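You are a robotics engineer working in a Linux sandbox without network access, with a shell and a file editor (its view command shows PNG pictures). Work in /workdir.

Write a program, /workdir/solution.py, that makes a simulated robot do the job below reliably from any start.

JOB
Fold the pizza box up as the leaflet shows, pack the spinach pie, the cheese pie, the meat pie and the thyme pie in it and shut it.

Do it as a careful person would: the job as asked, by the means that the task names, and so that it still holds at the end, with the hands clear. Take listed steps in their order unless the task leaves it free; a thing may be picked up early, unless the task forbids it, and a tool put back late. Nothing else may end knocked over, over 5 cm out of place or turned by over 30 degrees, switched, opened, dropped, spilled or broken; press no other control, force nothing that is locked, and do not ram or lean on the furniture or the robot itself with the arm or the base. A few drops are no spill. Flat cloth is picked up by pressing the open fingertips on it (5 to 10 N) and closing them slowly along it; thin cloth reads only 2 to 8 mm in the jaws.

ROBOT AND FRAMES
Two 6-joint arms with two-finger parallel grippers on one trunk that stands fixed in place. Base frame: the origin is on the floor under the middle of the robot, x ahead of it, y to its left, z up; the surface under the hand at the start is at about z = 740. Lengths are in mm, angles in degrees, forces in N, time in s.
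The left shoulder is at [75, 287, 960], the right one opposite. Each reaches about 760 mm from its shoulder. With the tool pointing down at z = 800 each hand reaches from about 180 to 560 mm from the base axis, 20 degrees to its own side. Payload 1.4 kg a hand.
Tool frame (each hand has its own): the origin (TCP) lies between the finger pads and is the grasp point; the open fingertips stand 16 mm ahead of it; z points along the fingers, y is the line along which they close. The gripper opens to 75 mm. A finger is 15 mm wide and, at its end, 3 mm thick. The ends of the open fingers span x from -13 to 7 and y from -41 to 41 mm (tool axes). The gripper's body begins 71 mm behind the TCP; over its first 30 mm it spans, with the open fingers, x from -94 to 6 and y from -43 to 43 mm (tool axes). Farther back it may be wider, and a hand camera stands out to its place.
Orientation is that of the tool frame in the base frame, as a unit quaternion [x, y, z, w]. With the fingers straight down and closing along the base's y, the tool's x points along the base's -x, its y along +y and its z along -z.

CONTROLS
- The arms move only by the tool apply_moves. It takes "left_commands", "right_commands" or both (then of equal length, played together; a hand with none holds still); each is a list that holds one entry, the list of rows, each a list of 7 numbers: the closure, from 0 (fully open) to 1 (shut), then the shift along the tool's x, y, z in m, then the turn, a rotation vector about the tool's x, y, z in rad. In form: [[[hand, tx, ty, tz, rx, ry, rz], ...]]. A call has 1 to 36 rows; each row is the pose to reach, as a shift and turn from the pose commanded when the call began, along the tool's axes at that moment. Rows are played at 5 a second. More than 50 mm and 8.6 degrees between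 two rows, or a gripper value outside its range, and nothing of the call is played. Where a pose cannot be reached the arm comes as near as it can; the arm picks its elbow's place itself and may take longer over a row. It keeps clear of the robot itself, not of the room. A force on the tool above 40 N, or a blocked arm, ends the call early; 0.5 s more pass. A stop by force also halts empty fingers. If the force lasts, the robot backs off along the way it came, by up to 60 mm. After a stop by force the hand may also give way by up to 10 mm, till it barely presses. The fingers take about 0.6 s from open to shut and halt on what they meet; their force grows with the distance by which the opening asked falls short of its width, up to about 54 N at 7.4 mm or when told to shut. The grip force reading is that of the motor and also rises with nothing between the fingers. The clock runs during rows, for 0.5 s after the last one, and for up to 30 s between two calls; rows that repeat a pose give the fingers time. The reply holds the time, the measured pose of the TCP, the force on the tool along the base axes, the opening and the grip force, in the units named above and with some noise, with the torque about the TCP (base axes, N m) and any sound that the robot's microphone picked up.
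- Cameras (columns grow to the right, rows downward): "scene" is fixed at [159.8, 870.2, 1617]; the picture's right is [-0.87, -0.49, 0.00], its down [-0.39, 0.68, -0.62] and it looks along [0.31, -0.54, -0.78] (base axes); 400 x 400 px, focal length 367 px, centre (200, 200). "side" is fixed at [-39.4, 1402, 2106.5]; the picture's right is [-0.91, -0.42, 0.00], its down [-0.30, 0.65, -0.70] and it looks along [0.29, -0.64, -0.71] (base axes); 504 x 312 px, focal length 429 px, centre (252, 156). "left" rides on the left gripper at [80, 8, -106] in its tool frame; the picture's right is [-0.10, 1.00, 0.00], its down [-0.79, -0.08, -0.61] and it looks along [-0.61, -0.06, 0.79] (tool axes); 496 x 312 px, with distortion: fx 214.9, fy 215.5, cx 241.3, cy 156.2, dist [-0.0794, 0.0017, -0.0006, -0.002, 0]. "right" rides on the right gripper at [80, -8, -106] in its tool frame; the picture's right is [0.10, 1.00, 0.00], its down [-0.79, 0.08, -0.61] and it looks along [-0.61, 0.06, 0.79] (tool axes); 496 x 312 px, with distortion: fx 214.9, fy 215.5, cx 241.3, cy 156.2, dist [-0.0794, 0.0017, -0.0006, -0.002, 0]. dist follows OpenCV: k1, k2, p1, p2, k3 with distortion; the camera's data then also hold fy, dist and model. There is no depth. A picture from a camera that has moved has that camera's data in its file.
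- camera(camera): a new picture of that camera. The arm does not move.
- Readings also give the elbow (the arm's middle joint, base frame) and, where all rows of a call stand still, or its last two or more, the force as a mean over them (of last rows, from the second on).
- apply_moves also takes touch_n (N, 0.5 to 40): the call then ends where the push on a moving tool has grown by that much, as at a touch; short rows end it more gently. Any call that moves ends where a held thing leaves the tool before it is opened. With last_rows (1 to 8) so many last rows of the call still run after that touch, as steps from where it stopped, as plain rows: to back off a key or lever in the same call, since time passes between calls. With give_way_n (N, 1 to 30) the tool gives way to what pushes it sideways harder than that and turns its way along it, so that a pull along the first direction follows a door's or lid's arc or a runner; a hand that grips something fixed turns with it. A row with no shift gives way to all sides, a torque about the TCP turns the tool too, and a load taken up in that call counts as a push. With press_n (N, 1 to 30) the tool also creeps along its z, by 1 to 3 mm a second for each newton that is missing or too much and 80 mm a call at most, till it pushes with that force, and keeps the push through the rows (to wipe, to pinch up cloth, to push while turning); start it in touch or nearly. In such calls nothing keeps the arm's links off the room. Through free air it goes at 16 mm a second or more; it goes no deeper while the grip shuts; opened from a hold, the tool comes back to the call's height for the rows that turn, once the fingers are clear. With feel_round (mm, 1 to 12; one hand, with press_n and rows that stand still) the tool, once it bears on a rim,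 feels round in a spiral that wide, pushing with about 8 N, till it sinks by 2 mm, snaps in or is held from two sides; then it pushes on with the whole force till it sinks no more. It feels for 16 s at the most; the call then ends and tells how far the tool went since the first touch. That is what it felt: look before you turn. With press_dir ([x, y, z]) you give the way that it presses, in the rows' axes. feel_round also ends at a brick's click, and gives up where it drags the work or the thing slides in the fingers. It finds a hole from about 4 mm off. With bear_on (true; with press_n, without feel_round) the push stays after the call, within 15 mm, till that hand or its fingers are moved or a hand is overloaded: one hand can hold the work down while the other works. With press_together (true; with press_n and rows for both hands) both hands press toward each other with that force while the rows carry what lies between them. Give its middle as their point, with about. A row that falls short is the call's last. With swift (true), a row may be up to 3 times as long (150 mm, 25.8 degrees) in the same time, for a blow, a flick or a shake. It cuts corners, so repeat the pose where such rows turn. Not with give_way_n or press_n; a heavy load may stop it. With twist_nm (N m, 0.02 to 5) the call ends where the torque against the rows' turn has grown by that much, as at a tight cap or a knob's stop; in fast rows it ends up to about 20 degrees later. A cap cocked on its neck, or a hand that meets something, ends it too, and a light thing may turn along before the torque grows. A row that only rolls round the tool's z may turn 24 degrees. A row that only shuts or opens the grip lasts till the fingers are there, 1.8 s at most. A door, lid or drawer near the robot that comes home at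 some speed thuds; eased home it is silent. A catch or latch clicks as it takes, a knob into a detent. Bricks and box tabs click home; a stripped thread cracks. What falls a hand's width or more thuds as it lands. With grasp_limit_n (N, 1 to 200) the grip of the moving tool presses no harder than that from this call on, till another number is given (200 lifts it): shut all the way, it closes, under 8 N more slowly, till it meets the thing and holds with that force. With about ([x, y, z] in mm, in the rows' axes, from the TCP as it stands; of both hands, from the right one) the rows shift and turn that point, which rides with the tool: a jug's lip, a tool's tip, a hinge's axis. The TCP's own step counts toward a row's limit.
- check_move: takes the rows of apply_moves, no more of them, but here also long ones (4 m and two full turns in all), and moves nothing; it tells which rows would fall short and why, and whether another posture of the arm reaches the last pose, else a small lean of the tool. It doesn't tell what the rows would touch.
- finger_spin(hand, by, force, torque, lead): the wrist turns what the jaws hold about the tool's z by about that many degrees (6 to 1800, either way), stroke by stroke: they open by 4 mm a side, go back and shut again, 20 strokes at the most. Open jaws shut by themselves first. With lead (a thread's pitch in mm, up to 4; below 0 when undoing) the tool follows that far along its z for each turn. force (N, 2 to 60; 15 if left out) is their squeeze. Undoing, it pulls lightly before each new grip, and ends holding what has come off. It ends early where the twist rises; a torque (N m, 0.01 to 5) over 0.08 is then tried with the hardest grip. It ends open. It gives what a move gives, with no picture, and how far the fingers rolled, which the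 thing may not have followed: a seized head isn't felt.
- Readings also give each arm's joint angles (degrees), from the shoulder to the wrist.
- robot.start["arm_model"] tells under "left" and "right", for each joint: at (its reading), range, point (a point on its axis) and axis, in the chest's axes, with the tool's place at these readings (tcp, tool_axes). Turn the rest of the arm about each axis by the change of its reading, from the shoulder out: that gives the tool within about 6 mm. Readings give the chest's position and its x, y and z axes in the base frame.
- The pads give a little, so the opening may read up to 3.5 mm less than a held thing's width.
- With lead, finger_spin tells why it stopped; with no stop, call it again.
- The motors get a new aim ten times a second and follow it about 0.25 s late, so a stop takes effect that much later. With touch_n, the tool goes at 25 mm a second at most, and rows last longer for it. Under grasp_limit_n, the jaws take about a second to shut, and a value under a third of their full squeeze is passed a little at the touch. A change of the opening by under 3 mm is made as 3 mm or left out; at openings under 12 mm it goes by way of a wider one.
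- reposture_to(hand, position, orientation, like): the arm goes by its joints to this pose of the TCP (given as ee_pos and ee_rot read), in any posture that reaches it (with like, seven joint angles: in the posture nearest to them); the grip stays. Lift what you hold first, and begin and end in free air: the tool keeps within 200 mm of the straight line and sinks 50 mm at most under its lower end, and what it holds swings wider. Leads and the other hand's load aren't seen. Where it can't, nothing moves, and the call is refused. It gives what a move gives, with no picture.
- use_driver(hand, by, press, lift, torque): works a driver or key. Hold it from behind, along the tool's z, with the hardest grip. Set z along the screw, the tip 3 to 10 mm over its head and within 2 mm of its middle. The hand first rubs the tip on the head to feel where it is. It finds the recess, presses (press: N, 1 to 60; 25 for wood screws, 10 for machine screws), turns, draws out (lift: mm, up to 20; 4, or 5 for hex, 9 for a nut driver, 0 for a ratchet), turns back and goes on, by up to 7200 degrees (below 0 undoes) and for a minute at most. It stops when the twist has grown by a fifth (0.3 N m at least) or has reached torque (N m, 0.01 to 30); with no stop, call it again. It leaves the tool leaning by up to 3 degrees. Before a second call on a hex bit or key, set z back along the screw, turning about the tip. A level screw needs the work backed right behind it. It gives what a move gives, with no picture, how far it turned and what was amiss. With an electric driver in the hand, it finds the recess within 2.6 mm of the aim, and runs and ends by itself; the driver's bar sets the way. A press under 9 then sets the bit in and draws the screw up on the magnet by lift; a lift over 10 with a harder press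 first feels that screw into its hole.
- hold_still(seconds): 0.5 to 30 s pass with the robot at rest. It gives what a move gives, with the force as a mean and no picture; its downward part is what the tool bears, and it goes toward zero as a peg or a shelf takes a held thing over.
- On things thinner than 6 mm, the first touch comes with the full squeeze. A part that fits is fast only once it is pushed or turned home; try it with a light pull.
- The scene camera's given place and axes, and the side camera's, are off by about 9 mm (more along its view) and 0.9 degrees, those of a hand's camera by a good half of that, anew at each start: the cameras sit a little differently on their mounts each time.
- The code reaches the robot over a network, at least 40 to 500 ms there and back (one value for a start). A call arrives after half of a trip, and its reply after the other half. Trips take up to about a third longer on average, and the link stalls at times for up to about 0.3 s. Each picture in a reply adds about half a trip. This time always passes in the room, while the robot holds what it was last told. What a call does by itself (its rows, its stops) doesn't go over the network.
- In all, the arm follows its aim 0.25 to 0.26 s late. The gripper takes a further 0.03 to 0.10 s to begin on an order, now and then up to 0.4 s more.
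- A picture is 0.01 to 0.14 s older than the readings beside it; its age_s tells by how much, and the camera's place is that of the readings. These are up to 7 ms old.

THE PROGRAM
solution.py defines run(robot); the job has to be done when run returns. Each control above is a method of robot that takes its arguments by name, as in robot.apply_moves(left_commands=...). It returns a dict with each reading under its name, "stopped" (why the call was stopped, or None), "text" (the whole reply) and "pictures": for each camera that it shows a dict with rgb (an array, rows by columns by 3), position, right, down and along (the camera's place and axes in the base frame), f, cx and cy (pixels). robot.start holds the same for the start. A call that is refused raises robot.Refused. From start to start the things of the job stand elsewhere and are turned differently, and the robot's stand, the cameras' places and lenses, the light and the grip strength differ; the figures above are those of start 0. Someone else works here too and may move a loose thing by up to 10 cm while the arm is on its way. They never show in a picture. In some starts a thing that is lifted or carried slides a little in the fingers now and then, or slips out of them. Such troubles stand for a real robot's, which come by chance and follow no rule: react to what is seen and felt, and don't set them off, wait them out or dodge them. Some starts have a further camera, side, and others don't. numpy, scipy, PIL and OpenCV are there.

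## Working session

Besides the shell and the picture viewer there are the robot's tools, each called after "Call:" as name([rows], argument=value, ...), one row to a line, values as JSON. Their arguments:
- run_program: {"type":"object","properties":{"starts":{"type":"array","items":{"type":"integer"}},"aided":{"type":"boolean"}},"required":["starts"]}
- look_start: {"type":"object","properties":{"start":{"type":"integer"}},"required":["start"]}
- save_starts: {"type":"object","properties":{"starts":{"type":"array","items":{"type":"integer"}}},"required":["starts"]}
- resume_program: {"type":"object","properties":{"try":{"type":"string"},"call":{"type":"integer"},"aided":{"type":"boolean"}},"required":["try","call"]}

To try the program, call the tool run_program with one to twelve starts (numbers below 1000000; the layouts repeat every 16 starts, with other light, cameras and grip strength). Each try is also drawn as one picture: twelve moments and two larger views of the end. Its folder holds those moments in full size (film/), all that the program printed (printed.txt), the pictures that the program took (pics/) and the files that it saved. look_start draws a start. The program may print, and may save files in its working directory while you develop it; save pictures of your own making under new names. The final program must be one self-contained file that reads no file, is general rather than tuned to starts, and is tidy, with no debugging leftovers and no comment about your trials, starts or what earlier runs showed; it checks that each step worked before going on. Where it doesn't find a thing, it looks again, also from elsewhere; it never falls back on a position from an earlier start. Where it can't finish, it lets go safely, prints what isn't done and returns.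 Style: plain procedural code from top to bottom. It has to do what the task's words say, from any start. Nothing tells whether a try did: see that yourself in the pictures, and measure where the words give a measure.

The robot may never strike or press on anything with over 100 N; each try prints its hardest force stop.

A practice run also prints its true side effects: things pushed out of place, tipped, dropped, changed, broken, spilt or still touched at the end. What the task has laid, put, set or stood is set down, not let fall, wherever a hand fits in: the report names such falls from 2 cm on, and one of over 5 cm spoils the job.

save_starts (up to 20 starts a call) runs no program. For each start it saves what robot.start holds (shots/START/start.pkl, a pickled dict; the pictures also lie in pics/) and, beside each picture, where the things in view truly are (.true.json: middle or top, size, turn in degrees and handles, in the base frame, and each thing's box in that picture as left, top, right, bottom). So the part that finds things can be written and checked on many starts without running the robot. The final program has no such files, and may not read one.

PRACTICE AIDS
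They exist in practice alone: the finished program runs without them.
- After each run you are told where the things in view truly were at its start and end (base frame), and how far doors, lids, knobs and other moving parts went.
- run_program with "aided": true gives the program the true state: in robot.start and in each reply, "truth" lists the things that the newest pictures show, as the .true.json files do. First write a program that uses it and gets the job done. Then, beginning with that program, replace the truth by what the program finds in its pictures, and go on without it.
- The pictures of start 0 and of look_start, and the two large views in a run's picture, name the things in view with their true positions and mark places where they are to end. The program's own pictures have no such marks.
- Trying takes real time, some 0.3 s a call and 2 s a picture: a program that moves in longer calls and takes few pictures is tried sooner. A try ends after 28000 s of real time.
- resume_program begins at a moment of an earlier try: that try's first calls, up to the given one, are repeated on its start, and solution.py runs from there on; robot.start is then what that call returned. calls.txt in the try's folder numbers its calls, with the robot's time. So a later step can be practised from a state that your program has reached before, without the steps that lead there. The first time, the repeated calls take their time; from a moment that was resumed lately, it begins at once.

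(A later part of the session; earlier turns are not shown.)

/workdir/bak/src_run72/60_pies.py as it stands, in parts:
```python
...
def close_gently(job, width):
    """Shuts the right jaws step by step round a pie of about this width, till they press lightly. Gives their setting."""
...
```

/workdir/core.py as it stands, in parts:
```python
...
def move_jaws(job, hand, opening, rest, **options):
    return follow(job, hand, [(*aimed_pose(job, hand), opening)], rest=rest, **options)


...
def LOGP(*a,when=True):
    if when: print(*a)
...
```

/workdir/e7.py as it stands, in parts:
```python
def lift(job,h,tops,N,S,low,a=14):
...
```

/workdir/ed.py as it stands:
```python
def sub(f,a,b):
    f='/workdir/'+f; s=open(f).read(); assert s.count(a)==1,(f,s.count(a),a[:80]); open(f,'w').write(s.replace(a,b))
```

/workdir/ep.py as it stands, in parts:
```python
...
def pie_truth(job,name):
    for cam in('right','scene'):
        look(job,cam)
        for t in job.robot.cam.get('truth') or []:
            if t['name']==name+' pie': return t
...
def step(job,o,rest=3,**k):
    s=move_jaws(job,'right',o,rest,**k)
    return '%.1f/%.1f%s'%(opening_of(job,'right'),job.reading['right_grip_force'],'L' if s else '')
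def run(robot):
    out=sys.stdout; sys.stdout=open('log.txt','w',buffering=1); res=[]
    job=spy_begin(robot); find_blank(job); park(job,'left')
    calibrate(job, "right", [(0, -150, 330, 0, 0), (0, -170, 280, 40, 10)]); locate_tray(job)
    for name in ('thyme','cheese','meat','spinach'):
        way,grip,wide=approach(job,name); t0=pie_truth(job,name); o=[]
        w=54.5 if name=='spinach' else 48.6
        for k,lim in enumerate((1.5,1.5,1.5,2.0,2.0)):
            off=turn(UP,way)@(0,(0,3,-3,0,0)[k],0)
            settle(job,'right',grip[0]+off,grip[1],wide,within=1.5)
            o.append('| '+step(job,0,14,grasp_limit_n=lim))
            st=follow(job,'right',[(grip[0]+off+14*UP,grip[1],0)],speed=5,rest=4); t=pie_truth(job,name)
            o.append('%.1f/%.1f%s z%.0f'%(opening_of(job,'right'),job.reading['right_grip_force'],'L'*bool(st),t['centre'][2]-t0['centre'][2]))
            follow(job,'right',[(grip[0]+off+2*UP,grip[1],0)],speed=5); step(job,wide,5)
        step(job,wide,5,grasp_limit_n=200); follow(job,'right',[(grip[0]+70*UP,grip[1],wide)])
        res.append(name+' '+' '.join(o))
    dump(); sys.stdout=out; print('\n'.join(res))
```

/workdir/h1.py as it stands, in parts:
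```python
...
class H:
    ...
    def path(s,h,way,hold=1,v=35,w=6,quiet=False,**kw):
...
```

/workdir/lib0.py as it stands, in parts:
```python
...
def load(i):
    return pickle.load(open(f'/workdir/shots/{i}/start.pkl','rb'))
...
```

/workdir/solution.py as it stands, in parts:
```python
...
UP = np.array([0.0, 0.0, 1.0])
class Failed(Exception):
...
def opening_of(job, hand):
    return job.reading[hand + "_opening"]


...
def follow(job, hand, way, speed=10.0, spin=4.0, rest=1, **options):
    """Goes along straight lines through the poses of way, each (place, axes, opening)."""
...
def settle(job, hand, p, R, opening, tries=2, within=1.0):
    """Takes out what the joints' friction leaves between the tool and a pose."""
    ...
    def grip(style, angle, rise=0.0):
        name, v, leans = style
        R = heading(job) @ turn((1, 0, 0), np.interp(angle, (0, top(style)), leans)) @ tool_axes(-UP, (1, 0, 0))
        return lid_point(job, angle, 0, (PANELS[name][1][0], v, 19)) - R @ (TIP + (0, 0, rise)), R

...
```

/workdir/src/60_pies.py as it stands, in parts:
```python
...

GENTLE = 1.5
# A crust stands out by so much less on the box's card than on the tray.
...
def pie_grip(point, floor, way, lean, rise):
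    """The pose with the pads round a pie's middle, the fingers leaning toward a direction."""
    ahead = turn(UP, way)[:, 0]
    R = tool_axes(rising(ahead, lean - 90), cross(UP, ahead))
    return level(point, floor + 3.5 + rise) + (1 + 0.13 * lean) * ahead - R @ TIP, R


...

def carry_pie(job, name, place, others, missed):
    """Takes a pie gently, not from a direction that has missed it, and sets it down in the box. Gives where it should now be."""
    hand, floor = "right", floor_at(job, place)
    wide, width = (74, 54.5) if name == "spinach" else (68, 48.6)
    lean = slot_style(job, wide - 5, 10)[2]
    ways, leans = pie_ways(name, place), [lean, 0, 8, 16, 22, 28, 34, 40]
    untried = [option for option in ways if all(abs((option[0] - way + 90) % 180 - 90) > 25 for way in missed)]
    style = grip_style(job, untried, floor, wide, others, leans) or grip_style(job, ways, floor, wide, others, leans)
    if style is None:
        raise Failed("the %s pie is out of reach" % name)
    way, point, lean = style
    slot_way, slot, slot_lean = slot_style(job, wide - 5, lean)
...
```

```bash
cd /workdir && python3 - <<'E'
import pickle,numpy as np
np.set_printoptions(precision=1,suppress=True,linewidth=200)
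M=pickle.load(open('runs/077_start109/moves.pkl','rb'))
print(M[0].keys())
for i,m in enumerate(M):
    r=m['read']
    if abs(r['right_opening']-49.8)<0.05:
        for k in M[i-5:i+4]:
            r=k['read']; print(k['n'],r['time'],np.array(r['right_ee_pos']),np.array(r.get('right_mean force',r['right_wrist_force'])),r['right_opening'],r['right_grip_force'],k['stop'])
E
sed -n 1,60p src/80_dev.py | cut -c1-200; cat runs/077_start109/printed.txt | tail -5; ls runs/077_start109
```

```text
dict_keys(['x', 'n', 'hand', 'aim', 'q', 'stop', 'read'])
978 1163.1 [ 400.8 -359.1  764.7] [ 0.3 -0.4 -0.1] 67.5 0.0 None
980 1164.4 [ 400.7 -359.7  764.3] [-1.  -0.3  4.9] 67.5 0.1 None
982 1165.3 [ 400.6 -359.3  765. ] [ 0.9 -0.4  2.3] 67.5 0.0 None
984 1166.5 [ 399.  -359.5  765.2] [ 1.7 -0.6  1.2] 67.5 0.0 None
986 1167.6 [ 399.  -359.   765.2] [ 1.2 -0.1  1.2] 67.5 0.0 None
988 1172.4 [ 396.4 -358.6  765.1] [ 0.7 -0.1  0.8] 49.8 0.5 None
990 1175.0 [ 393.1 -358.5  772.2] [ 0.2 -0.1 -0.6] 39.7 8.9 None
994 1186.9 [435.8 100.8 830.4] [ 0.1 -0.1 -0.9] 40.0 6.3 None
996 1188.0 [437.  100.5 835.6] [-0.9  0.4  0.3] 40.0 6.1 None
# ---- development aids
import pickle, os
np.set_printoptions(precision=1,suppress=True,linewidth=220)
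TRUE_NAME={'pizza box '+a:b for a,b in {'left side':'near side','right side':'far side','left front ear':'near front ear','right front ear':'far front ear','left back ear':'near back ear','right back 
SHORT={n:(''.join(w[0] for w in n.split()) if ' ' in n else n) for n in NAMES}
LOG=[]
def true_text(reply,skip0=True):
    T=reply.get('truth') or []
    return ' '.join(f"{SHORT[TRUE_NAME[t['name']]]}={t['now']:.1f}" for t in T if t['name'] in TRUE_NAME and (abs(t['now'])>0.6 or not skip0))+' |'+' '.join(f" {t['centre']} {t['yaw']} tilt {t['tilt']
class Spy:
    def __init__(s,robot): s.r=robot; s.start=robot.start; s.Refused=robot.Refused; s.n=0; s.last=robot.start; s.job=None; s.truth={}; s.aided='truth' in robot.start
    def __getattr__(s,name):
        def call(**kw):
            o=getattr(s.r,name)(**kw); s.n+=1
            if name in('camera','check_move') and 'click' in o['text']: print('   #%d'%s.n,name,'HEARD',repr(o['text'][-120:]))
            if name=='camera':
                for t in o.get('truth') or []: s.truth[t['name']]=t
                LOG.append(dict(n=s.n,cam=kw['camera'],pic={**o['pictures'][kw['camera']],'rgb':cv2.imencode('.png',o['pictures'][kw['camera']]['rgb'])[1]},read={k:v for k,v in s.last.items() if k not
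                s.cam=o
            elif 'left_ee_pos' in o:
                s.last=o
                extra=[l for l in o['text'].split('\n') if l.split(':')[0] not in o or 'sound' in l or 'heard' in l]
                if o['stopped'] or extra: print('   #%d'%s.n,(o['stopped'] or '').split(';')[0][11:],*extra)
            return o
        return call
def spy_begin(robot,state=None):
    spy=Spy(robot)
    if state is None: job=begin(spy)
    else:
        job=SimpleNamespace(**pickle.load(open(state,'rb'))); job.robot=spy; spy.n=job.n; spy.last=job.reading
    if isinstance(job.tray,tuple): job.tray=np.r_[job.tray[0][:2],np.degrees(np.arctan2(job.tray[1][1,0],job.tray[1][0,0]))]
    spy.job=job; job.setbacks=0
    return job
def keep(job,tag=''):
    d={k:v for k,v in vars(job).items() if k!='robot'}; d['n']=job.robot.n; d['reading']={k:v for k,v in job.reading.items() if k!='pictures'}
    pickle.dump(d,open(f'state_{job.robot.n}.pkl','wb')); print('== kept',job.robot.n,tag)
def dump(): pickle.dump(LOG,open('log.pkl','wb'))
def to_box(job,p): return (p-[job.x[0],job.x[1],TABLE])@turn(UP,job.x[2])
def tell(job,hand,tag='',cam=None):
    p,R=pose(job,hand); a,Ra=aimed_pose(job,hand); o=job.reading; B=turn(UP,job.x[2])
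    g=o[hand+'_opening']/2
    s=f"#{job.robot.n} {tag} tips {to_box(job,p+R@[2,-g,16])} {to_box(job,p+R@[2,g,16])} lag {(p-a)@B} {to_vector(R@Ra.T)@B} F {np.array(o.get(hand+'_mean force',o[hand+'_wrist_force']))@B} op {2*g} {
    if cam:
        look(job,cam); s+=' T: '+true_text(job.robot.cam)
    print(s)
def est(job): return str(job.x[:3])+' '+' '.join(f"{SHORT[n]}={job.x[i]:.0f}" for n,i in CREASE.items() if abs(job.x[i])>0.6)


MOVES=[]
_play=play
def play(job,hand,steps,**o):
    s=_play(job,hand,steps,**o)
    MOVES.append(dict(x=job.x.copy(),n=job.robot.n,hand=hand,aim=steps[-1][0].copy(),q=job.q[hand].copy(),stop=s,read={k:v for k,v in job.reading.items() if k not in('pictures','text','truth')}))
    return s
def dump(): pickle.dump(LOG,open('log.pkl','wb')); pickle.dump(MOVES,open('moves.pkl','wb'))
def truth_of(job,name):
    if not job.robot.aided: return np.nan
    for cam in('scene','left','right'):
        look(job,cam)
        for t in job.robot.cam.get('truth') or []:
0 1 2 3 4 5 6 7 8 9 10
calls.txt
film
film.png
log.pkl
log.txt
moves.pkl
pics
printed.txt
solution.py
state_1071.pkl
state_1096.pkl
state_1132.pkl
state_1136.pkl
state_1142.pkl
state_18.pkl
state_309.pkl
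state_439.pkl
state_492.pkl
state_540.pkl
state_55.pkl
state_798.pkl
state_834.pkl
```

```bash
cd /workdir; diff <(sed -n '/^def carry_pie/,/^def pack_pie/p' bak/src_run72/60_pies.py) <(sed -n '/^def carry_pie/,/^def pack_pie/p' src/60_pies.py)
```

```text
25c25
<     snug = close_gently(job, width)
---
>     move_jaws(job, hand, 0, 14, grasp_limit_n=GENTLE)
27c27
<     follow(job, hand, [(*pie_grip(point, floor, way, lean, 14), snug)], speed=5, rest=4)
---
>     follow(job, hand, [(*pie_grip(point, floor, way, lean, 14), 0)], speed=5, rest=4)
29,32c29,33
<     if opening_of(job, hand) > width + 9 or job.reading["right_grip_force"] < 0.7:
<         follow(job, hand, [(*pie_grip(point, floor, way, lean, 4), snug)], speed=5)
<         move_jaws(job, hand, wide, 5)
<         follow(job, hand, [(*pie_grip(point, floor, way, lean, 70), wide)])
---
>     if not width - 12 < opening_of(job, hand) < width + 9:
>         if opening_of(job, hand) > 20:
>             follow(job, hand, [(*pie_grip(point, floor, way, lean, 4), 0)], speed=5)
>             move_jaws(job, hand, wide, 5)
>         nudge(job, hand, 56 * UP)
43c44
<     stopped = follow(job, hand, [(*step, snug) for step in path], speed=11)
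---
>     stopped = follow(job, hand, [(*step, 0) for step in path], speed=11, leeway=True)
49,50c50,51
<         follow(job, hand, [(*path[-1], snug)])
<     settle(job, hand, *path[-1], snug, tries=1, within=2)
---
>         follow(job, hand, [(*path[-1], 0)])
>     settle(job, hand, *path[-1], 0, tries=1, within=2)
52c53
<     settle(job, hand, *down, snug, within=1.5)
---
>     settle(job, hand, *down, 0, within=1.5)
54c55
<     nudge(job, hand, 66 * UP)
---
>     nudge(job, hand, 66 * UP, grasp_limit_n=200)
```

```bash
cd /workdir
python3 - <<'E'
s=open('/workdir/ep.py').read()
a=s.index("        for k,lim in enumerate(")
b=s.index("        step(job,wide,5,grasp_limit_n=200)")
s=s[:a]+'''        for k,d in enumerate((0.4,0.4,1.0,1.0,0.0,0.4)):
            settle(job,'right',grip[0],grip[1],wide,within=1.5)
            o.append('|'+step(job,0,14,grasp_limit_n=1.5))
            snug=opening_of(job,'right')-d
            st=follow(job,'right',[(grip[0]+14*UP,grip[1],snug)],speed=5,rest=4); t=pie_truth(job,name)
            o.append('%.1f/%.1f%s%s'%(opening_of(job,'right'),job.reading['right_grip_force'],'L'*bool(st),'' if t['centre'][2]-t0['centre'][2]>5 else ' DOWN'))
            follow(job,'right',[(grip[0]+2*UP,grip[1],snug)],speed=5); step(job,wide,5)
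'''+s[b:]
open('/workdir/ep2.py','w').write(s)
E
cat mk.sh; ./mk.sh ep2.py; tail -22 solution.py | cut -c1-150
```

```text
#!/bin/bash
# usage: mk.sh main-file  -> solution.py with the dev aids
cd /workdir; cat src/[0-7]*.py src/80_dev.py "$1" > solution.py; cat src/[0-7]*.py src/80_dev.py > core.py
    settle(job, hand, *grip, wide, within=1.5)
    return way,grip,wide
def step(job,o,rest=3,**k):
    s=move_jaws(job,'right',o,rest,**k)
    return '%.1f/%.1f%s'%(opening_of(job,'right'),job.reading['right_grip_force'],'L' if s else '')
def run(robot):
    out=sys.stdout; sys.stdout=open('log.txt','w',buffering=1); res=[]
    job=spy_begin(robot); find_blank(job); park(job,'left')
    calibrate(job, "right", [(0, -150, 330, 0, 0), (0, -170, 280, 40, 10)]); locate_tray(job)
    for name in ('thyme','cheese','meat','spinach'):
        way,grip,wide=approach(job,name); t0=pie_truth(job,name); o=[]
        w=54.5 if name=='spinach' else 48.6
        for k,d in enumerate((0.4,0.4,1.0,1.0,0.0,0.4)):
            settle(job,'right',grip[0],grip[1],wide,within=1.5)
            o.append('|'+step(job,0,14,grasp_limit_n=1.5))
            snug=opening_of(job,'right')-d
            st=follow(job,'right',[(grip[0]+14*UP,grip[1],snug)],speed=5,rest=4); t=pie_truth(job,name)
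            o.append('%.1f/%.1f%s%s'%(opening_of(job,'right'),job.reading['right_grip_force'],'L'*bool(st),'' if t['centre'][2]-t0['centre'][2]>5 else
            follow(job,'right',[(grip[0]+2*UP,grip[1],snug)],speed=5); step(job,wide,5)
        step(job,wide,5,grasp_limit_n=200); follow(job,'right',[(grip[0]+70*UP,grip[1],wide)])
        res.append(name+' '+' '.join(o))
    dump(); sys.stdout=out; print('\n'.join(res))
```

Call:
run_program(starts=[9,11], aided=true)

```text
start 9: the program ran to its end; ended at 443 s after 421 calls; force stops 0; side effects: none; picture: runs/078_start9/film.png
truly, at the start (base frame, mm): pizza box middle [359.0, 180.0, 741.0], turned 1.0 degrees; spinach pie middle [542.0, -238.0, 754.0], turned 141.0 degrees; pizza box inside top [359.0, 182.0, 743.0], turned 1.0 degrees; cheese pie middle [427.0, -247.0, 753.0], turned -47.0 degrees; meat pie middle [489.0, -181.0, 753.0], turned 132.0 degrees; thyme pie middle [484.0, -300.0, 753.0], turned 145.0 degrees; pizza box left front ear middle [237.0, 51.0, 741.0], turned to -0.0 degrees (shut 90.0, open 0.0); pizza box front wall middle [360.0, 52.0, 741.0], turned to -0.0 degrees (shut 90.0, open 0.0); pizza box wall top middle [361.0, 22.0, 741.0], turned to -0.0 degrees (shut 90.0, open 0.0); pizza box inner wall middle [361.0, -7.0, 741.0], turned to 0.0 degrees (shut 90.0, open 0.0); pizza box left side middle [236.0, 179.0, 741.0], turned to 0.0 degrees (shut 90.0, open 0.0); pizza box right front ear middle [483.0, 54.0, 741.0], turned to -0.0 degrees (shut 90.0, open 0.0); red tin middle [410.0, -830.0, 760.0], turned -96.0 degrees; pizza box left back ear middle [235.0, 307.0, 741.0], turned to 0.0 degrees (shut 90.0, open 0.0); pizza box right side middle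 [482.0, 181.0, 741.0], turned to 0.0 degrees (shut 90.0, open 0.0); pizza box back wall middle [358.0, 308.0, 741.0], turned to -0.0 degrees (shut 90.0, open 0.0)
truly, at the end (base frame, mm): pizza box middle [359.0, 180.0, 741.0], turned 1.0 degrees; spinach pie middle [550.0, -243.0, 754.0], turned 146.0 degrees; pizza box inside top [359.0, 182.0, 743.0], turned 1.0 degrees; cheese pie middle [435.0, -247.0, 753.0], turned -46.0 degrees; meat pie middle [495.0, -175.0, 753.0], turned 130.0 degrees; thyme pie middle [498.0, -302.0, 753.0], turned 145.0 degrees; small baking tin middle [487.0, -241.0, 746.0], turned 137.0 degrees; pizza box lid middle [357.0, 431.0, 741.0], turned to 0.0 degrees (shut 90.0, open 0.0); pizza box left lid wing middle [244.0, 434.0, 741.0], turned to 0.0 degrees (shut 90.0, open 0.0); pizza box back wall middle [358.0, 308.0, 741.0], turned to -0.0 degrees (shut 90.0, open 0.0); pizza box lid flap middle [356.0, 550.0, 741.0], turned to 0.0 degrees (shut 90.0, open 0.0); pizza box right lid wing middle [470.0, 436.0, 741.0], turned to 0.0 degrees (shut 90.0, open 0.0); pizza box left back ear middle [235.0, 307.0, 741.0], turned to 0.0 degrees (shut 90.0, open 0.0); pizza box right back ear middle [481.0, 309.0, 741.0], turned to 0.0 degrees (shut 90.0, open 0.0); pizza box inner wall middle [361.0, -7.0, 741.0], turned to 0.0 degrees (shut 90.0, open 0.0); pizza box right front ear middle [483.0, 54.0, 741.0], turned to -0.0 degrees (shut 90.0, open 0.0)
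truly, parts that move: pizza box left front ear turns from 90 (shut) to 0 (open) degrees: -0 at the start, -0 to -0 on the way, -0 at the end; pizza box front wall turns from 90 (shut) to 0 (open) degrees: -0 at the start, -0 to -0 on the way, -0 at the end; pizza box wall top turns from 90 (shut) to 0 (open) degrees: -0 at the start, -0 to -0 on the way, -0 at the end; pizza box inner wall turns from 90 (shut) to 0 (open) degrees: 0 at the start, 0 to 0 on the way, 0 at the end; pizza box left side turns from 90 (shut) to 0 (open) degrees: 0 at the start, 0 to 0 on the way, 0 at the end; pizza box right front ear turns from 90 (shut) to 0 (open) degrees: -0 at the start, -0 to -0 on the way, -0 at the end; pizza box left back ear turns from 90 (shut) to 0 (open) degrees: 0 at the start, 0 to 0 on the way, 0 at the end; pizza box right side turns from 90 (shut) to 0 (open) degrees: 0 at the start, 0 to 0 on the way, 0 at the end
thyme |46.5/1.9 46.5/2.1 |45.8/2.5 45.8/2.3 |48.1/1.6 48.1/1.6 |45.8/2.6 45.8/2.7 |44.7/3.8 44.7/3.7 |48.1/1.7 48.1/1.4
cheese |44.5/3.6 44.5/3.6 |44.3/3.3 44.3/3.1 |44.4/3.2 44.4/3.7 |46.9/1.6 46.9/1.9 |44.2/3.2 44.2/3.6 |46.8/2.1 46.8/2.3
meat |45.4/2.8 45.4/2.8 |46.0/2.4 46.0/2.3 |45.6/2.5 45.6/2.5 |49.0/0.8 49.0/1.3 |49.2/1.7 49.2/0.8 |43.5/4.3 43.5/4.7
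spinach |52.9/1.8 52.9/2.2 |54.2/1.2 54.2/1.1 |50.0/4.1 50.0/3.5 |52.4/2.4 52.5/2.3 |52.8/1.6 52.8/2.0 |52.2/2.1 52.2/2.1

start 11: the program ran to its end; ended at 409 s after 419 calls; force stops 0; side effects: none; picture: runs/078_start11/film.png
truly, at the start (base frame, mm): pizza box middle [491.0, 208.0, 741.0], turned 3.0 degrees; spinach pie middle [532.0, -212.0, 754.0], turned 84.0 degrees; pizza box inside top [491.0, 210.0, 743.0], turned 3.0 degrees; cheese pie middle [462.0, -120.0, 753.0], turned -104.0 degrees; meat pie middle [551.0, -135.0, 753.0], turned 75.0 degrees; thyme pie middle [449.0, -197.0, 753.0], turned 88.0 degrees; pizza box left side middle [368.0, 201.0, 741.0], turned to 0.0 degrees (shut 90.0, open 0.0); pizza box left front ear middle [376.0, 73.0, 741.0], turned to -0.0 degrees (shut 90.0, open 0.0); pizza box left back ear middle [361.0, 328.0, 741.0], turned to 0.0 degrees (shut 90.0, open 0.0); pizza box front wall middle [499.0, 80.0, 741.0], turned to -0.0 degrees (shut 90.0, open 0.0); pizza box wall top middle [501.0, 50.0, 741.0], turned to -0.0 degrees (shut 90.0, open 0.0); pizza box back wall middle [484.0, 336.0, 741.0], turned to -0.0 degrees (shut 90.0, open 0.0); pizza box inner wall middle [502.0, 21.0, 741.0], turned to 0.0 degrees (shut 90.0, open 0.0); red tin middle [460.0, -730.0, 760.0], turned -96.0 degrees; pizza box right side middle [614.0, 215.0, 741.0], turned to 0.0 degrees (shut 90.0, open 0.0); pizza box right front ear middle [622.0, 88.0, 741.0], turned to -0.0 degrees (shut 90.0, open 0.0)
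truly, at the end (base frame, mm): pizza box middle [491.0, 208.0, 741.0], turned 3.0 degrees; spinach pie middle [535.0, -211.0, 754.0], turned 85.0 degrees; pizza box inside top [491.0, 210.0, 743.0], turned 3.0 degrees; cheese pie middle [465.0, -117.0, 753.0], turned -103.0 degrees; meat pie middle [553.0, -134.0, 753.0], turned 75.0 degrees; thyme pie middle [455.0, -194.0, 753.0], turned 88.0 degrees; small baking tin middle [500.0, -166.0, 746.0], turned 80.0 degrees; pizza box left lid wing middle [363.0, 456.0, 741.0], turned to 0.0 degrees (shut 90.0, open 0.0); pizza box left back ear middle [361.0, 328.0, 741.0], turned to 0.0 degrees (shut 90.0, open 0.0); pizza box inner wall middle [502.0, 21.0, 741.0], turned to 0.0 degrees (shut 90.0, open 0.0); pizza box lid middle [477.0, 459.0, 741.0], turned to 0.0 degrees (shut 90.0, open 0.0); pizza box back wall middle [484.0, 336.0, 741.0], turned to -0.0 degrees (shut 90.0, open 0.0); pizza box wall top middle [501.0, 50.0, 741.0], turned to -0.0 degrees (shut 90.0, open 0.0); pizza box left side middle [368.0, 201.0, 741.0], turned to 0.0 degrees (shut 90.0, open 0.0); pizza box front wall middle [499.0, 80.0, 741.0], turned to -0.0 degrees (shut 90.0, open 0.0); pizza box lid flap middle [470.0, 577.0, 741.0], turned to 0.0 degrees (shut 90.0, open 0.0)
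truly, parts that move: pizza box left side turns from 90 (shut) to 0 (open) degrees: 0 at the start, 0 to 0 on the way, 0 at the end; pizza box left front ear turns from 90 (shut) to 0 (open) degrees: -0 at the start, -0 to -0 on the way, -0 at the end; pizza box left back ear turns from 90 (shut) to 0 (open) degrees: 0 at the start, 0 to 0 on the way, 0 at the end; pizza box front wall turns from 90 (shut) to 0 (open) degrees: -0 at the start, -0 to -0 on the way, -0 at the end; pizza box wall top turns from 90 (shut) to 0 (open) degrees: -0 at the start, -0 to -0 on the way, -0 at the end; pizza box back wall turns from 90 (shut) to 0 (open) degrees: -0 at the start, -0 to -0 on the way, -0 at the end; pizza box inner wall turns from 90 (shut) to 0 (open) degrees: 0 at the start, 0 to 0 on the way, 0 at the end; pizza box right side turns from 90 (shut) to 0 (open) degrees: 0 at the start, 0 to 0 on the way, 0 at the end
thyme |45.8/2.2 45.8/2.7 |45.2/3.0 45.2/2.8 |48.6/1.4 48.6/0.6 |45.0/3.6 45.0/2.7 |44.6/4.0 44.6/3.3 |45.0/3.6 45.0/4.0
cheese |44.6/2.8 44.5/3.4 |42.2/5.3 42.2/5.4 |45.4/2.7 45.4/2.4 |43.1/4.5 43.1/4.0 |44.6/3.2 44.6/2.9 |45.4/2.5 45.4/2.3
meat |44.3/3.6 44.3/3.1 |46.7/1.8 46.7/1.8 |45.8/2.7 45.8/2.3 |45.4/3.1 45.4/2.6 |46.0/2.7 46.0/2.3 |45.8/2.7 45.8/3.1
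spinach |53.0/2.2 53.0/1.6 |51.7/2.3 51.7/2.0 |51.3/2.5 51.3/2.0 |51.9/2.0 51.9/1.8 |52.2/2.2 52.2/1.7 |51.9/2.4 51.9/1.6
```

```bash
cd /workdir && python3 - <<'E'
s=open('/workdir/ep.py').read()
a=s.index("        for k,lim in enumerate(")
b=s.index("        step(job,wide,5,grasp_limit_n=200)")
s=s[:a]+'''        for lim in (1.0,1.2,1.5):
            v=[]
            for k in range(14):
                step(job,0,14,grasp_limit_n=lim); v.append(opening_of(job,'right')); step(job,wide,3)
            o.append('\\n %.1f: '%lim+' '.join('%.0f'%x for x in sorted(v)))
'''+s[b:]
s=s.replace("; t0=pie_truth(job,name)","")
open('/workdir/ep3.py','w').write(s)
E
./mk.sh ep3.py
```

```text
(no output)
```

Call:
run_program(starts=[109,114], aided=true)

```text
start 109: the program ran to its end; ended at 1232 s after 807 calls; force stops 0; side effects: pie spinach broken; picture: runs/079_start109/film.png
truly, at the start (base frame, mm): pizza box middle [506.0, 153.0, 741.0], turned 3.0 degrees; spinach pie middle [376.0, -278.0, 754.0], turned -66.0 degrees; pizza box inside top [506.0, 155.0, 743.0], turned 3.0 degrees; cheese pie middle [482.0, -323.0, 753.0], turned 106.0 degrees; meat pie middle [398.0, -353.0, 753.0], turned -75.0 degrees; thyme pie middle [456.0, -249.0, 753.0], turned -62.0 degrees; pizza box left side middle [383.0, 146.0, 741.0], turned to 0.0 degrees (shut 90.0, open 0.0); pizza box left front ear middle [391.0, 19.0, 741.0], turned to -0.0 degrees (shut 90.0, open 0.0); pizza box left back ear middle [376.0, 273.0, 741.0], turned to 0.0 degrees (shut 90.0, open 0.0); pizza box front wall middle [513.0, 25.0, 741.0], turned to -0.0 degrees (shut 90.0, open 0.0); pizza box wall top middle [515.0, -5.0, 741.0], turned to -0.0 degrees (shut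 90.0, open 0.0); pizza box inner wall middle [517.0, -34.0, 741.0], turned to 0.0 degrees (shut 90.0, open 0.0); pizza box back wall middle [498.0, 281.0, 741.0], turned to -0.0 degrees (shut 90.0, open 0.0); small baking tin middle [427.0, -301.0, 746.0], turned -70.0 degrees; pizza box left lid wing middle [378.0, 401.0, 741.0], turned to 0.0 degrees (shut 90.0, open 0.0); pizza box right side middle [629.0, 160.0, 741.0], turned to 0.0 degrees (shut 90.0, open 0.0)
truly, at the end (base frame, mm): pizza box middle [506.0, 153.0, 741.0], turned 3.0 degrees; spinach pie middle [393.0, -282.0, 754.0], turned -79.0 degrees; pizza box inside top [506.0, 155.0, 743.0], turned 3.0 degrees; cheese pie middle [482.0, -325.0, 753.0], turned 105.0 degrees; meat pie middle [398.0, -354.0, 753.0], turned -74.0 degrees; thyme pie middle [455.0, -251.0, 753.0], turned -66.0 degrees; small baking tin middle [427.0, -301.0, 746.0], turned -70.0 degrees; pizza box left lid wing middle [378.0, 401.0, 741.0], turned to 0.0 degrees (shut 90.0, open 0.0); pizza box left back ear middle [376.0, 273.0, 741.0], turned to 0.0 degrees (shut 90.0, open 0.0); pizza box lid middle [491.0, 404.0, 741.0], turned to 0.0 degrees (shut 90.0, open 0.0); pizza box lid flap middle [484.0, 522.0, 741.0], turned to 0.0 degrees (shut 90.0, open 0.0); pizza box back wall middle [498.0, 281.0, 741.0], turned to -0.0 degrees (shut 90.0, open 0.0); pizza box inner wall middle [517.0, -34.0, 741.0], turned to 0.0 degrees (shut 90.0, open 0.0); pizza box left front ear middle [391.0, 19.0, 741.0], turned to -0.0 degrees (shut 90.0, open 0.0); pizza box wall top middle [515.0, -5.0, 741.0], turned to -0.0 degrees (shut 90.0, open 0.0); pizza box right lid wing middle [604.0, 414.0, 741.0], turned to 0.0 degrees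 (shut 90.0, open 0.0)
truly, parts that move: pizza box left side turns from 90 (shut) to 0 (open) degrees: 0 at the start, 0 to 0 on the way, 0 at the end; pizza box left front ear turns from 90 (shut) to 0 (open) degrees: -0 at the start, -0 to -0 on the way, -0 at the end; pizza box left back ear turns from 90 (shut) to 0 (open) degrees: 0 at the start, 0 to 0 on the way, 0 at the end; pizza box front wall turns from 90 (shut) to 0 (open) degrees: -0 at the start, -0 to -0 on the way, -0 at the end; pizza box wall top turns from 90 (shut) to 0 (open) degrees: -0 at the start, -0 to -0 on the way, -0 at the end; pizza box inner wall turns from 90 (shut) to 0 (open) degrees: 0 at the start, 0 to 0 on the way, 0 at the end; pizza box back wall turns from 90 (shut) to 0 (open) degrees: -0 at the start, -0 to -0 on the way, -0 at the end; pizza box left lid wing turns from 90 (shut) to 0 (open) degrees: 0 at the start, 0 to 0 on the way, 0 at the end
thyme 
 1.0: 45 47 48 49 49 49 49 49 49 49 49 50 50 50 
 1.2: 45 45 45 45 45 45 46 46 46 48 48 49 49 50 
 1.5: 44 44 45 45 45 45 45 45 45 46 46 47 48 48
cheese 
 1.0: 45 45 46 49 49 49 49 49 49 49 49 49 50 50 
 1.2: 43 44 45 45 45 45 45 45 48 49 49 49 49 49 
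 1.5: 44 44 44 44 44 45 45 45 45 45 45 45 46 47
meat 
 1.0: 45 46 47 49 49 49 49 49 49 49 49 49 49 50 
 1.2: 45 45 46 46 46 47 49 49 49 49 49 49 49 49 
 1.5: 42 44 44 44 45 45 46 46 46 46 47 47 47 47
spinach 
 1.0: 50 53 53 53 54 54 54 54 54 55 55 55 56 56 
 1.2: 44 50 51 53 53 54 55 55 55 56 57 57 58 58 
 1.5: 44 44 46 47 47 47 47 50 51 52 52 52 52 53

start 114: the program ran to its end; ended at 1286 s after 817 calls; force stops 0; side effects: none; picture: runs/079_start114/film.png
truly, at the start (base frame, mm): pizza box middle [499.0, 130.0, 741.0], turned 15.0 degrees; spinach pie middle [522.0, -225.0, 754.0], turned 98.0 degrees; pizza box inside top [499.0, 132.0, 743.0], turned 15.0 degrees; cheese pie middle [433.0, -152.0, 753.0], turned -90.0 degrees; meat pie middle [523.0, -146.0, 753.0], turned 89.0 degrees; thyme pie middle [438.0, -230.0, 753.0], turned 102.0 degrees; pizza box left side middle [380.0, 98.0, 741.0], turned to 0.0 degrees (shut 90.0, open 0.0); pizza box left back ear middle [347.0, 221.0, 741.0], turned to 0.0 degrees (shut 90.0, open 0.0); pizza box left front ear middle [414.0, -25.0, 741.0], turned to -0.0 degrees (shut 90.0, open 0.0); pizza box back wall middle [466.0, 254.0, 741.0], turned to -0.0 degrees (shut 90.0, open 0.0); pizza box left lid wing middle [323.0, 346.0, 741.0], turned to 0.0 degrees (shut 90.0, open 0.0); pizza box front wall middle [533.0, 6.0, 741.0], turned to -0.0 degrees (shut 90.0, open 0.0); pizza box wall top middle [541.0, -22.0, 741.0], turned to -0.0 degrees (shut 90.0, open 0.0); pizza box inner wall middle [549.0, -51.0, 741.0], turned to 0.0 degrees (shut 90.0, open 0.0); pizza box lid middle [433.0, 373.0, 741.0], turned to 0.0 degrees (shut 90.0, open 0.0); small baking tin middle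 [480.0, -188.0, 746.0], turned 94.0 degrees
truly, at the end (base frame, mm): pizza box middle [499.0, 130.0, 741.0], turned 15.0 degrees; spinach pie middle [523.0, -220.0, 754.0], turned 91.0 degrees; pizza box inside top [499.0, 132.0, 743.0], turned 15.0 degrees; cheese pie middle [432.0, -151.0, 753.0], turned -93.0 degrees; meat pie middle [525.0, -147.0, 753.0], turned 90.0 degrees; thyme pie middle [439.0, -231.0, 753.0], turned 102.0 degrees; small baking tin middle [480.0, -188.0, 746.0], turned 94.0 degrees; pizza box inner wall middle [549.0, -51.0, 741.0], turned to 0.0 degrees (shut 90.0, open 0.0); pizza box wall top middle [541.0, -22.0, 741.0], turned to -0.0 degrees (shut 90.0, open 0.0); pizza box left lid wing middle [323.0, 346.0, 741.0], turned to 0.0 degrees (shut 90.0, open 0.0); pizza box lid middle [433.0, 373.0, 741.0], turned to 0.0 degrees (shut 90.0, open 0.0); pizza box left front ear middle [414.0, -25.0, 741.0], turned to -0.0 degrees (shut 90.0, open 0.0); pizza box front wall middle [533.0, 6.0, 741.0], turned to -0.0 degrees (shut 90.0, open 0.0); pizza box lid flap middle [402.0, 487.0, 741.0], turned to 0.0 degrees (shut 90.0, open 0.0); pizza box left back ear middle [347.0, 221.0, 741.0], turned to 0.0 degrees (shut 90.0, open 0.0); pizza box back wall middle [466.0, 254.0, 741.0], turned to -0.0 degrees (shut 90.0, open 0.0)
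truly, parts that move: pizza box left side turns from 90 (shut) to 0 (open) degrees: 0 at the start, 0 to 0 on the way, 0 at the end; pizza box left back ear turns from 90 (shut) to 0 (open) degrees: 0 at the start, 0 to 0 on the way, 0 at the end; pizza box left front ear turns from 90 (shut) to 0 (open) degrees: -0 at the start, -0 to -0 on the way, -0 at the end; pizza box back wall turns from 90 (shut) to 0 (open) degrees: -0 at the start, -0 to -0 on the way, -0 at the end; pizza box left lid wing turns from 90 (shut) to 0 (open) degrees: 0 at the start, 0 to 0 on the way, 0 at the end; pizza box front wall turns from 90 (shut) to 0 (open) degrees: -0 at the start, -0 to -0 on the way, -0 at the end; pizza box wall top turns from 90 (shut) to 0 (open) degrees: -0 at the start, -0 to -0 on the way, -0 at the end; pizza box inner wall turns from 90 (shut) to 0 (open) degrees: 0 at the start, 0 to 0 on the way, 0 at the end
thyme 
 1.0: 46 46 46 47 48 48 48 49 50 50 50 50 50 50 
 1.2: 45 45 45 46 46 46 48 48 49 49 50 50 50 50 
 1.5: 45 45 45 46 46 46 46 46 46 46 46 46 48 48
cheese 
 1.0: 43 45 46 46 46 46 46 49 49 49 49 49 49 49 
 1.2: 45 45 45 45 45 45 46 46 46 49 49 49 49 49 
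 1.5: 42 42 44 44 45 45 45 45 46 46 46 46 48 49
meat 
 1.0: 45 46 46 47 49 49 49 49 49 49 49 50 50 50 
 1.2: 44 46 46 46 46 46 46 46 46 47 49 49 49 49 
 1.5: 43 44 44 44 46 46 46 46 46 46 46 46 46 46
spinach 
 1.0: 54 54 54 54 54 54 54 54 54 54 54 54 54 56 
 1.2: 52 54 54 54 54 54 54 54 54 54 54 56 56 56 
 1.5: 48 50 51 51 52 52 52 52 52 52 52 53 54 56
```

```bash
cd /workdir && python3 - <<'E'
from ed import sub
f='src/60_pies.py'
sub(f,'GENTLE = 1.5','GENTLE = 1.3')
sub(f,'''def carry_pie(job''','''def close_gently(job, wide, width):
    """Shuts the right hand softly, afresh while the jaws halt at a mere touch. Gives the opening that keeps the hold."""
    for attempt in range(5):
        if attempt:
            move_jaws(job, "right", wide, 3)
        move_jaws(job, "right", 0, 14, grasp_limit_n=GENTLE)
        LOGP('   gripped', opening_of(job, "right"), job.reading['right_grip_force'])
        if opening_of(job, "right") < width:
            break
    return max(0.0, opening_of(job, "right") - 0.4)


def carry_pie(job''')
sub(f,'(74, 54.5) if name == "spinach" else (68, 48.6)','(74, 55.0) if name == "spinach" else (68, 48.3)')
sub(f,'''    move_jaws(job, hand, 0, 14, grasp_limit_n=GENTLE)
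    LOGP('   gripped', opening_of(job, hand), job.reading['right_grip_force'])
    follow(job, hand, [(*pie_grip(point, floor, way, lean, 14), 0)], speed=5, rest=4)
    LOGP('   lifted', opening_of(job, hand), job.reading['right_grip_force'])
    if not width - 12 < opening_of(job, hand) < width + 9:
        if opening_of(job, hand) > 20:
            follow(job, hand, [(*pie_grip(point, floor, way, lean, 4), 0)], speed=5)
            move_jaws(job, hand, wide, 5)
''','''    snug = close_gently(job, wide, width)
    stopped = follow(job, hand, [(*pie_grip(point, floor, way, lean, 14), snug)], speed=5, rest=4)
    LOGP('   lifted', opening_of(job, hand), job.reading['right_grip_force'])
    if stopped or not width - 12 < snug < width + 9:
        if snug > 20:
            if not stopped:
                follow(job, hand, [(*pie_grip(point, floor, way, lean, 4), snug)], speed=5)
            move_jaws(job, hand, wide, 5)
''')
sub(f,'[(*step, 0) for step in path], speed=11, leeway=True','[(*step, snug) for step in path], speed=11, leeway=True')
sub(f,'follow(job, hand, [(*path[-1], 0)])','follow(job, hand, [(*path[-1], snug)])')
sub(f,'settle(job, hand, *path[-1], 0, tries=1, within=2)','settle(job, hand, *path[-1], snug, tries=1, within=2)')
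sub(f,'settle(job, hand, *down, 0, within=1.5)','settle(job, hand, *down, snug, within=1.5)')
E
grep -n "left the tool" runs/07[267]_start*/log.txt | wc -l; for f in runs/07[67]_start*/log.txt runs/071_start*/log.txt runs/072_start*/log.txt; do awk -v f=$f '/ take /{p=1} /packed/{p=0} p&&/left the tool/{print f, $0}' $f; done | cut -c1-140; grep -n "opening\|grip_force" dry.py | cut -c1-220
```

```text
123
runs/071_start49/log.txt    #1158 row 4 (right hand): the held thing left the tool
runs/071_start49/log.txt    #1160 row 2 (right hand): the held thing left the tool
runs/071_start49/log.txt    #1272 row 3 (right hand): the held thing left the tool
runs/071_start49/log.txt    #1274 row 2 (right hand): the held thing left the tool
runs/071_start52/log.txt    #1012 row 3 (right hand): the held thing left the tool
runs/071_start52/log.txt    #1014 row 2 (right hand): the held thing left the tool
runs/071_start52/log.txt    #1126 row 2 (right hand): the held thing left the tool
runs/071_start53/log.txt    #999 row 3 (right hand): the held thing left the tool
runs/071_start53/log.txt    #1124 row 4 (right hand): the held thing left the tool
runs/071_start53/log.txt    #1126 row 3 (right hand): the held thing left the tool
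runs/071_start54/log.txt    #917 row 2 (right hand): the held thing left the tool
runs/071_start54/log.txt    #978 row 3 (right hand): the held thing left the tool
runs/071_start54/log.txt    #980 row 2 (right hand): the held thing left the tool
runs/071_start54/log.txt    #1039 row 2 (right hand): the held thing left the tool
runs/071_start54/log.txt    #1041 row 3 (right hand): the held thing left the tool
runs/071_start54/log.txt    #1096 row 3 (right hand): the held thing left the tool
runs/071_start55/log.txt    #974 row 3 (right hand): the held thing left the tool
runs/071_start55/log.txt    #1035 row 3 (right hand): the held thing left the tool
runs/071_start55/log.txt    #1037 row 4 (right hand): the held thing left the tool
runs/071_start55/log.txt    #1039 row 5 (right hand): the held thing left the tool
runs/071_start55/log.txt    #1049 row 2 (right hand): the held thing left the tool
runs/071_start55/log.txt    #1121 row 2 (right hand): the held thing left the tool
runs/071_start55/log.txt    #1123 row 3 (right hand): the held thing left the tool
runs/071_start55/log.txt    #1178 row 3 (right hand): the held thing left the tool
runs/071_start55/log.txt    #1180 row 3 (right hand): the held thing left the tool
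runs/071_start57/log.txt    #887 row 3 (right hand): the held thing left the tool
runs/071_start57/log.txt    #889 row 2 (right hand): the held thing left the tool
runs/071_start57/log.txt    #1061 row 1 (right hand): the held thing left the tool
runs/071_start62/log.txt    #1005 row 4 (right hand): the held thing left the tool
runs/071_start62/log.txt    #1174 row 2 (right hand): the held thing left the tool
runs/071_start62/log.txt    #1176 row 3 (right hand): the held thing left the tool
runs/071_start66/log.txt    #1039 row 3 (right hand): the held thing left the tool
runs/071_start66/log.txt    #1100 row 2 (right hand): the held thing left the tool
runs/071_start66/log.txt    #1102 row 4 (right hand): the held thing left the tool
runs/071_start72/log.txt    #991 row 3 (right hand): the held thing left the tool
runs/071_start72/log.txt    #993 row 3 (right hand): the held thing left the tool
runs/071_start72/log.txt    #1050 row 3 (right hand): the held thing left the tool
runs/071_start72/log.txt    #1125 row 2 (right hand): the held thing left the tool
runs/071_start72/log.txt    #1222 row 3 (right hand): the held thing left the tool
runs/071_start72/log.txt    #1224 row 4 (right hand): the held thing left the tool
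runs/071_start74/log.txt    #1074 row 3 (right hand): the held thing left the tool
runs/071_start77/log.txt    #1039 row 3 (right hand): the held thing left the tool
runs/071_start77/log.txt    #1096 row 3 (right hand): the held thing left the tool
runs/071_start77/log.txt    #1168 row 4 (right hand): the held thing left the tool
runs/071_start77/log.txt    #1227 row 3 (right hand): the held thing left the tool
runs/071_start77/log.txt    #1229 row 3 (right hand): the held thing left the tool
runs/072_start80/log.txt    #1035 row 2 (right hand): the held thing left the tool
runs/072_start80/log.txt    #1151 row 3 (right hand): the held thing left the tool
runs/072_start80/log.txt    #1153 row 2 (right hand): the held thing left the tool
runs/072_start81/log.txt    #1028 row 3 (right hand): the held thing left the tool
runs/072_start81/log.txt    #1089 row 3 (right hand): the held thing left the tool
runs/072_start81/log.txt    #1091 row 3 (right hand): the held thing left the tool
runs/072_start81/log.txt    #1148 row 3 (right hand): the held thing left the tool
runs/072_start81/log.txt    #1209 row 2 (right hand): the held thing left the tool
runs/072_start81/log.txt    #1211 row 4 (right hand): the held thing left the tool
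runs/072_start83/log.txt    #992 row 3 (right hand): the held thing left the tool
runs/072_start83/log.txt    #1114 row 3 (right hand): the held thing left the tool
runs/072_start84/log.txt    #839 row 1 (right hand): the held thing left the tool
runs/072_start84/log.txt    #1066 row 4 (right hand): the held thing left the tool
runs/072_start87/log.txt    #973 row 2 (right hand): the held thing left the tool
runs/072_start87/log.txt    #1031 row 3 (right hand): the held thing left the tool
runs/072_start87/log.txt    #1033 row 3 (right hand): the held thing left the tool
runs/072_start87/log.txt    #1088 row 2 (right hand): the held thing left the tool
runs/072_start88/log.txt    #1118 row 2 (right hand): the held thing left the tool
runs/072_start88/log.txt    #1240 row 2 (right hand): the held thing left the tool
runs/072_start90/log.txt    #969 row 4 (right hand): the held thing left the tool
runs/072_start90/log.txt    #971 row 3 (right hand): the held thing left the tool
runs/072_start91/log.txt    #987 row 4 (right hand): the held thing left the tool
runs/072_start91/log.txt    #1042 row 3 (right hand): the held thing left the tool
runs/072_start92/log.txt    #791 row 2 (right hand): the held thing left the tool
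runs/072_start92/log.txt    #793 row 4 (right hand): the held thing left the tool
runs/072_start92/log.txt    #850 row 4 (right hand): the held thing left the tool
runs/072_start92/log.txt    #852 row 3 (right hand): the held thing left the tool
runs/072_start92/log.txt    #946 row 3 (right hand): the held thing left the tool
runs/072_start92/log.txt    #948 row 3 (right hand): the held thing left the tool
runs/072_start92/log.txt    #1007 row 2 (right hand): the held thing left the tool
runs/072_start92/log.txt    #1009 row 4 (right hand): the held thing left the tool
runs/072_start93/log.txt    #1042 row 2 (right hand): the held thing left the tool
runs/072_start93/log.txt    #1152 row 3 (right hand): the held thing left the tool
runs/072_start93/log.txt    #1154 row 3 (right hand): the held thing left the tool
runs/072_start93/log.txt    #1156 row 3 (right hand): the held thing left the tool
runs/072_start95/log.txt    #1199 row 2 (right hand): the held thing left the tool
runs/072_start95/log.txt    #1201 row 4 (right hand): the held thing left the tool
runs/072_start95/log.txt    #1287 row 2 (right hand): the held thing left the tool
runs/072_start95/log.txt    #1357 row 4 (right hand): the held thing left the tool
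runs/072_start95/log.txt    #1359 row 3 (right hand): the held thing left the tool
14:        job.q[hand]=q.copy(); job.aim[hand]=q.copy(); job.grip[hand]=g; S=[f.name for f in traceback.extract_stack()]; job.clicks+='latch_front' in S; job.reading[hand+'_opening']=max(g,48 if 'pinch_flap' in S or 'car
```

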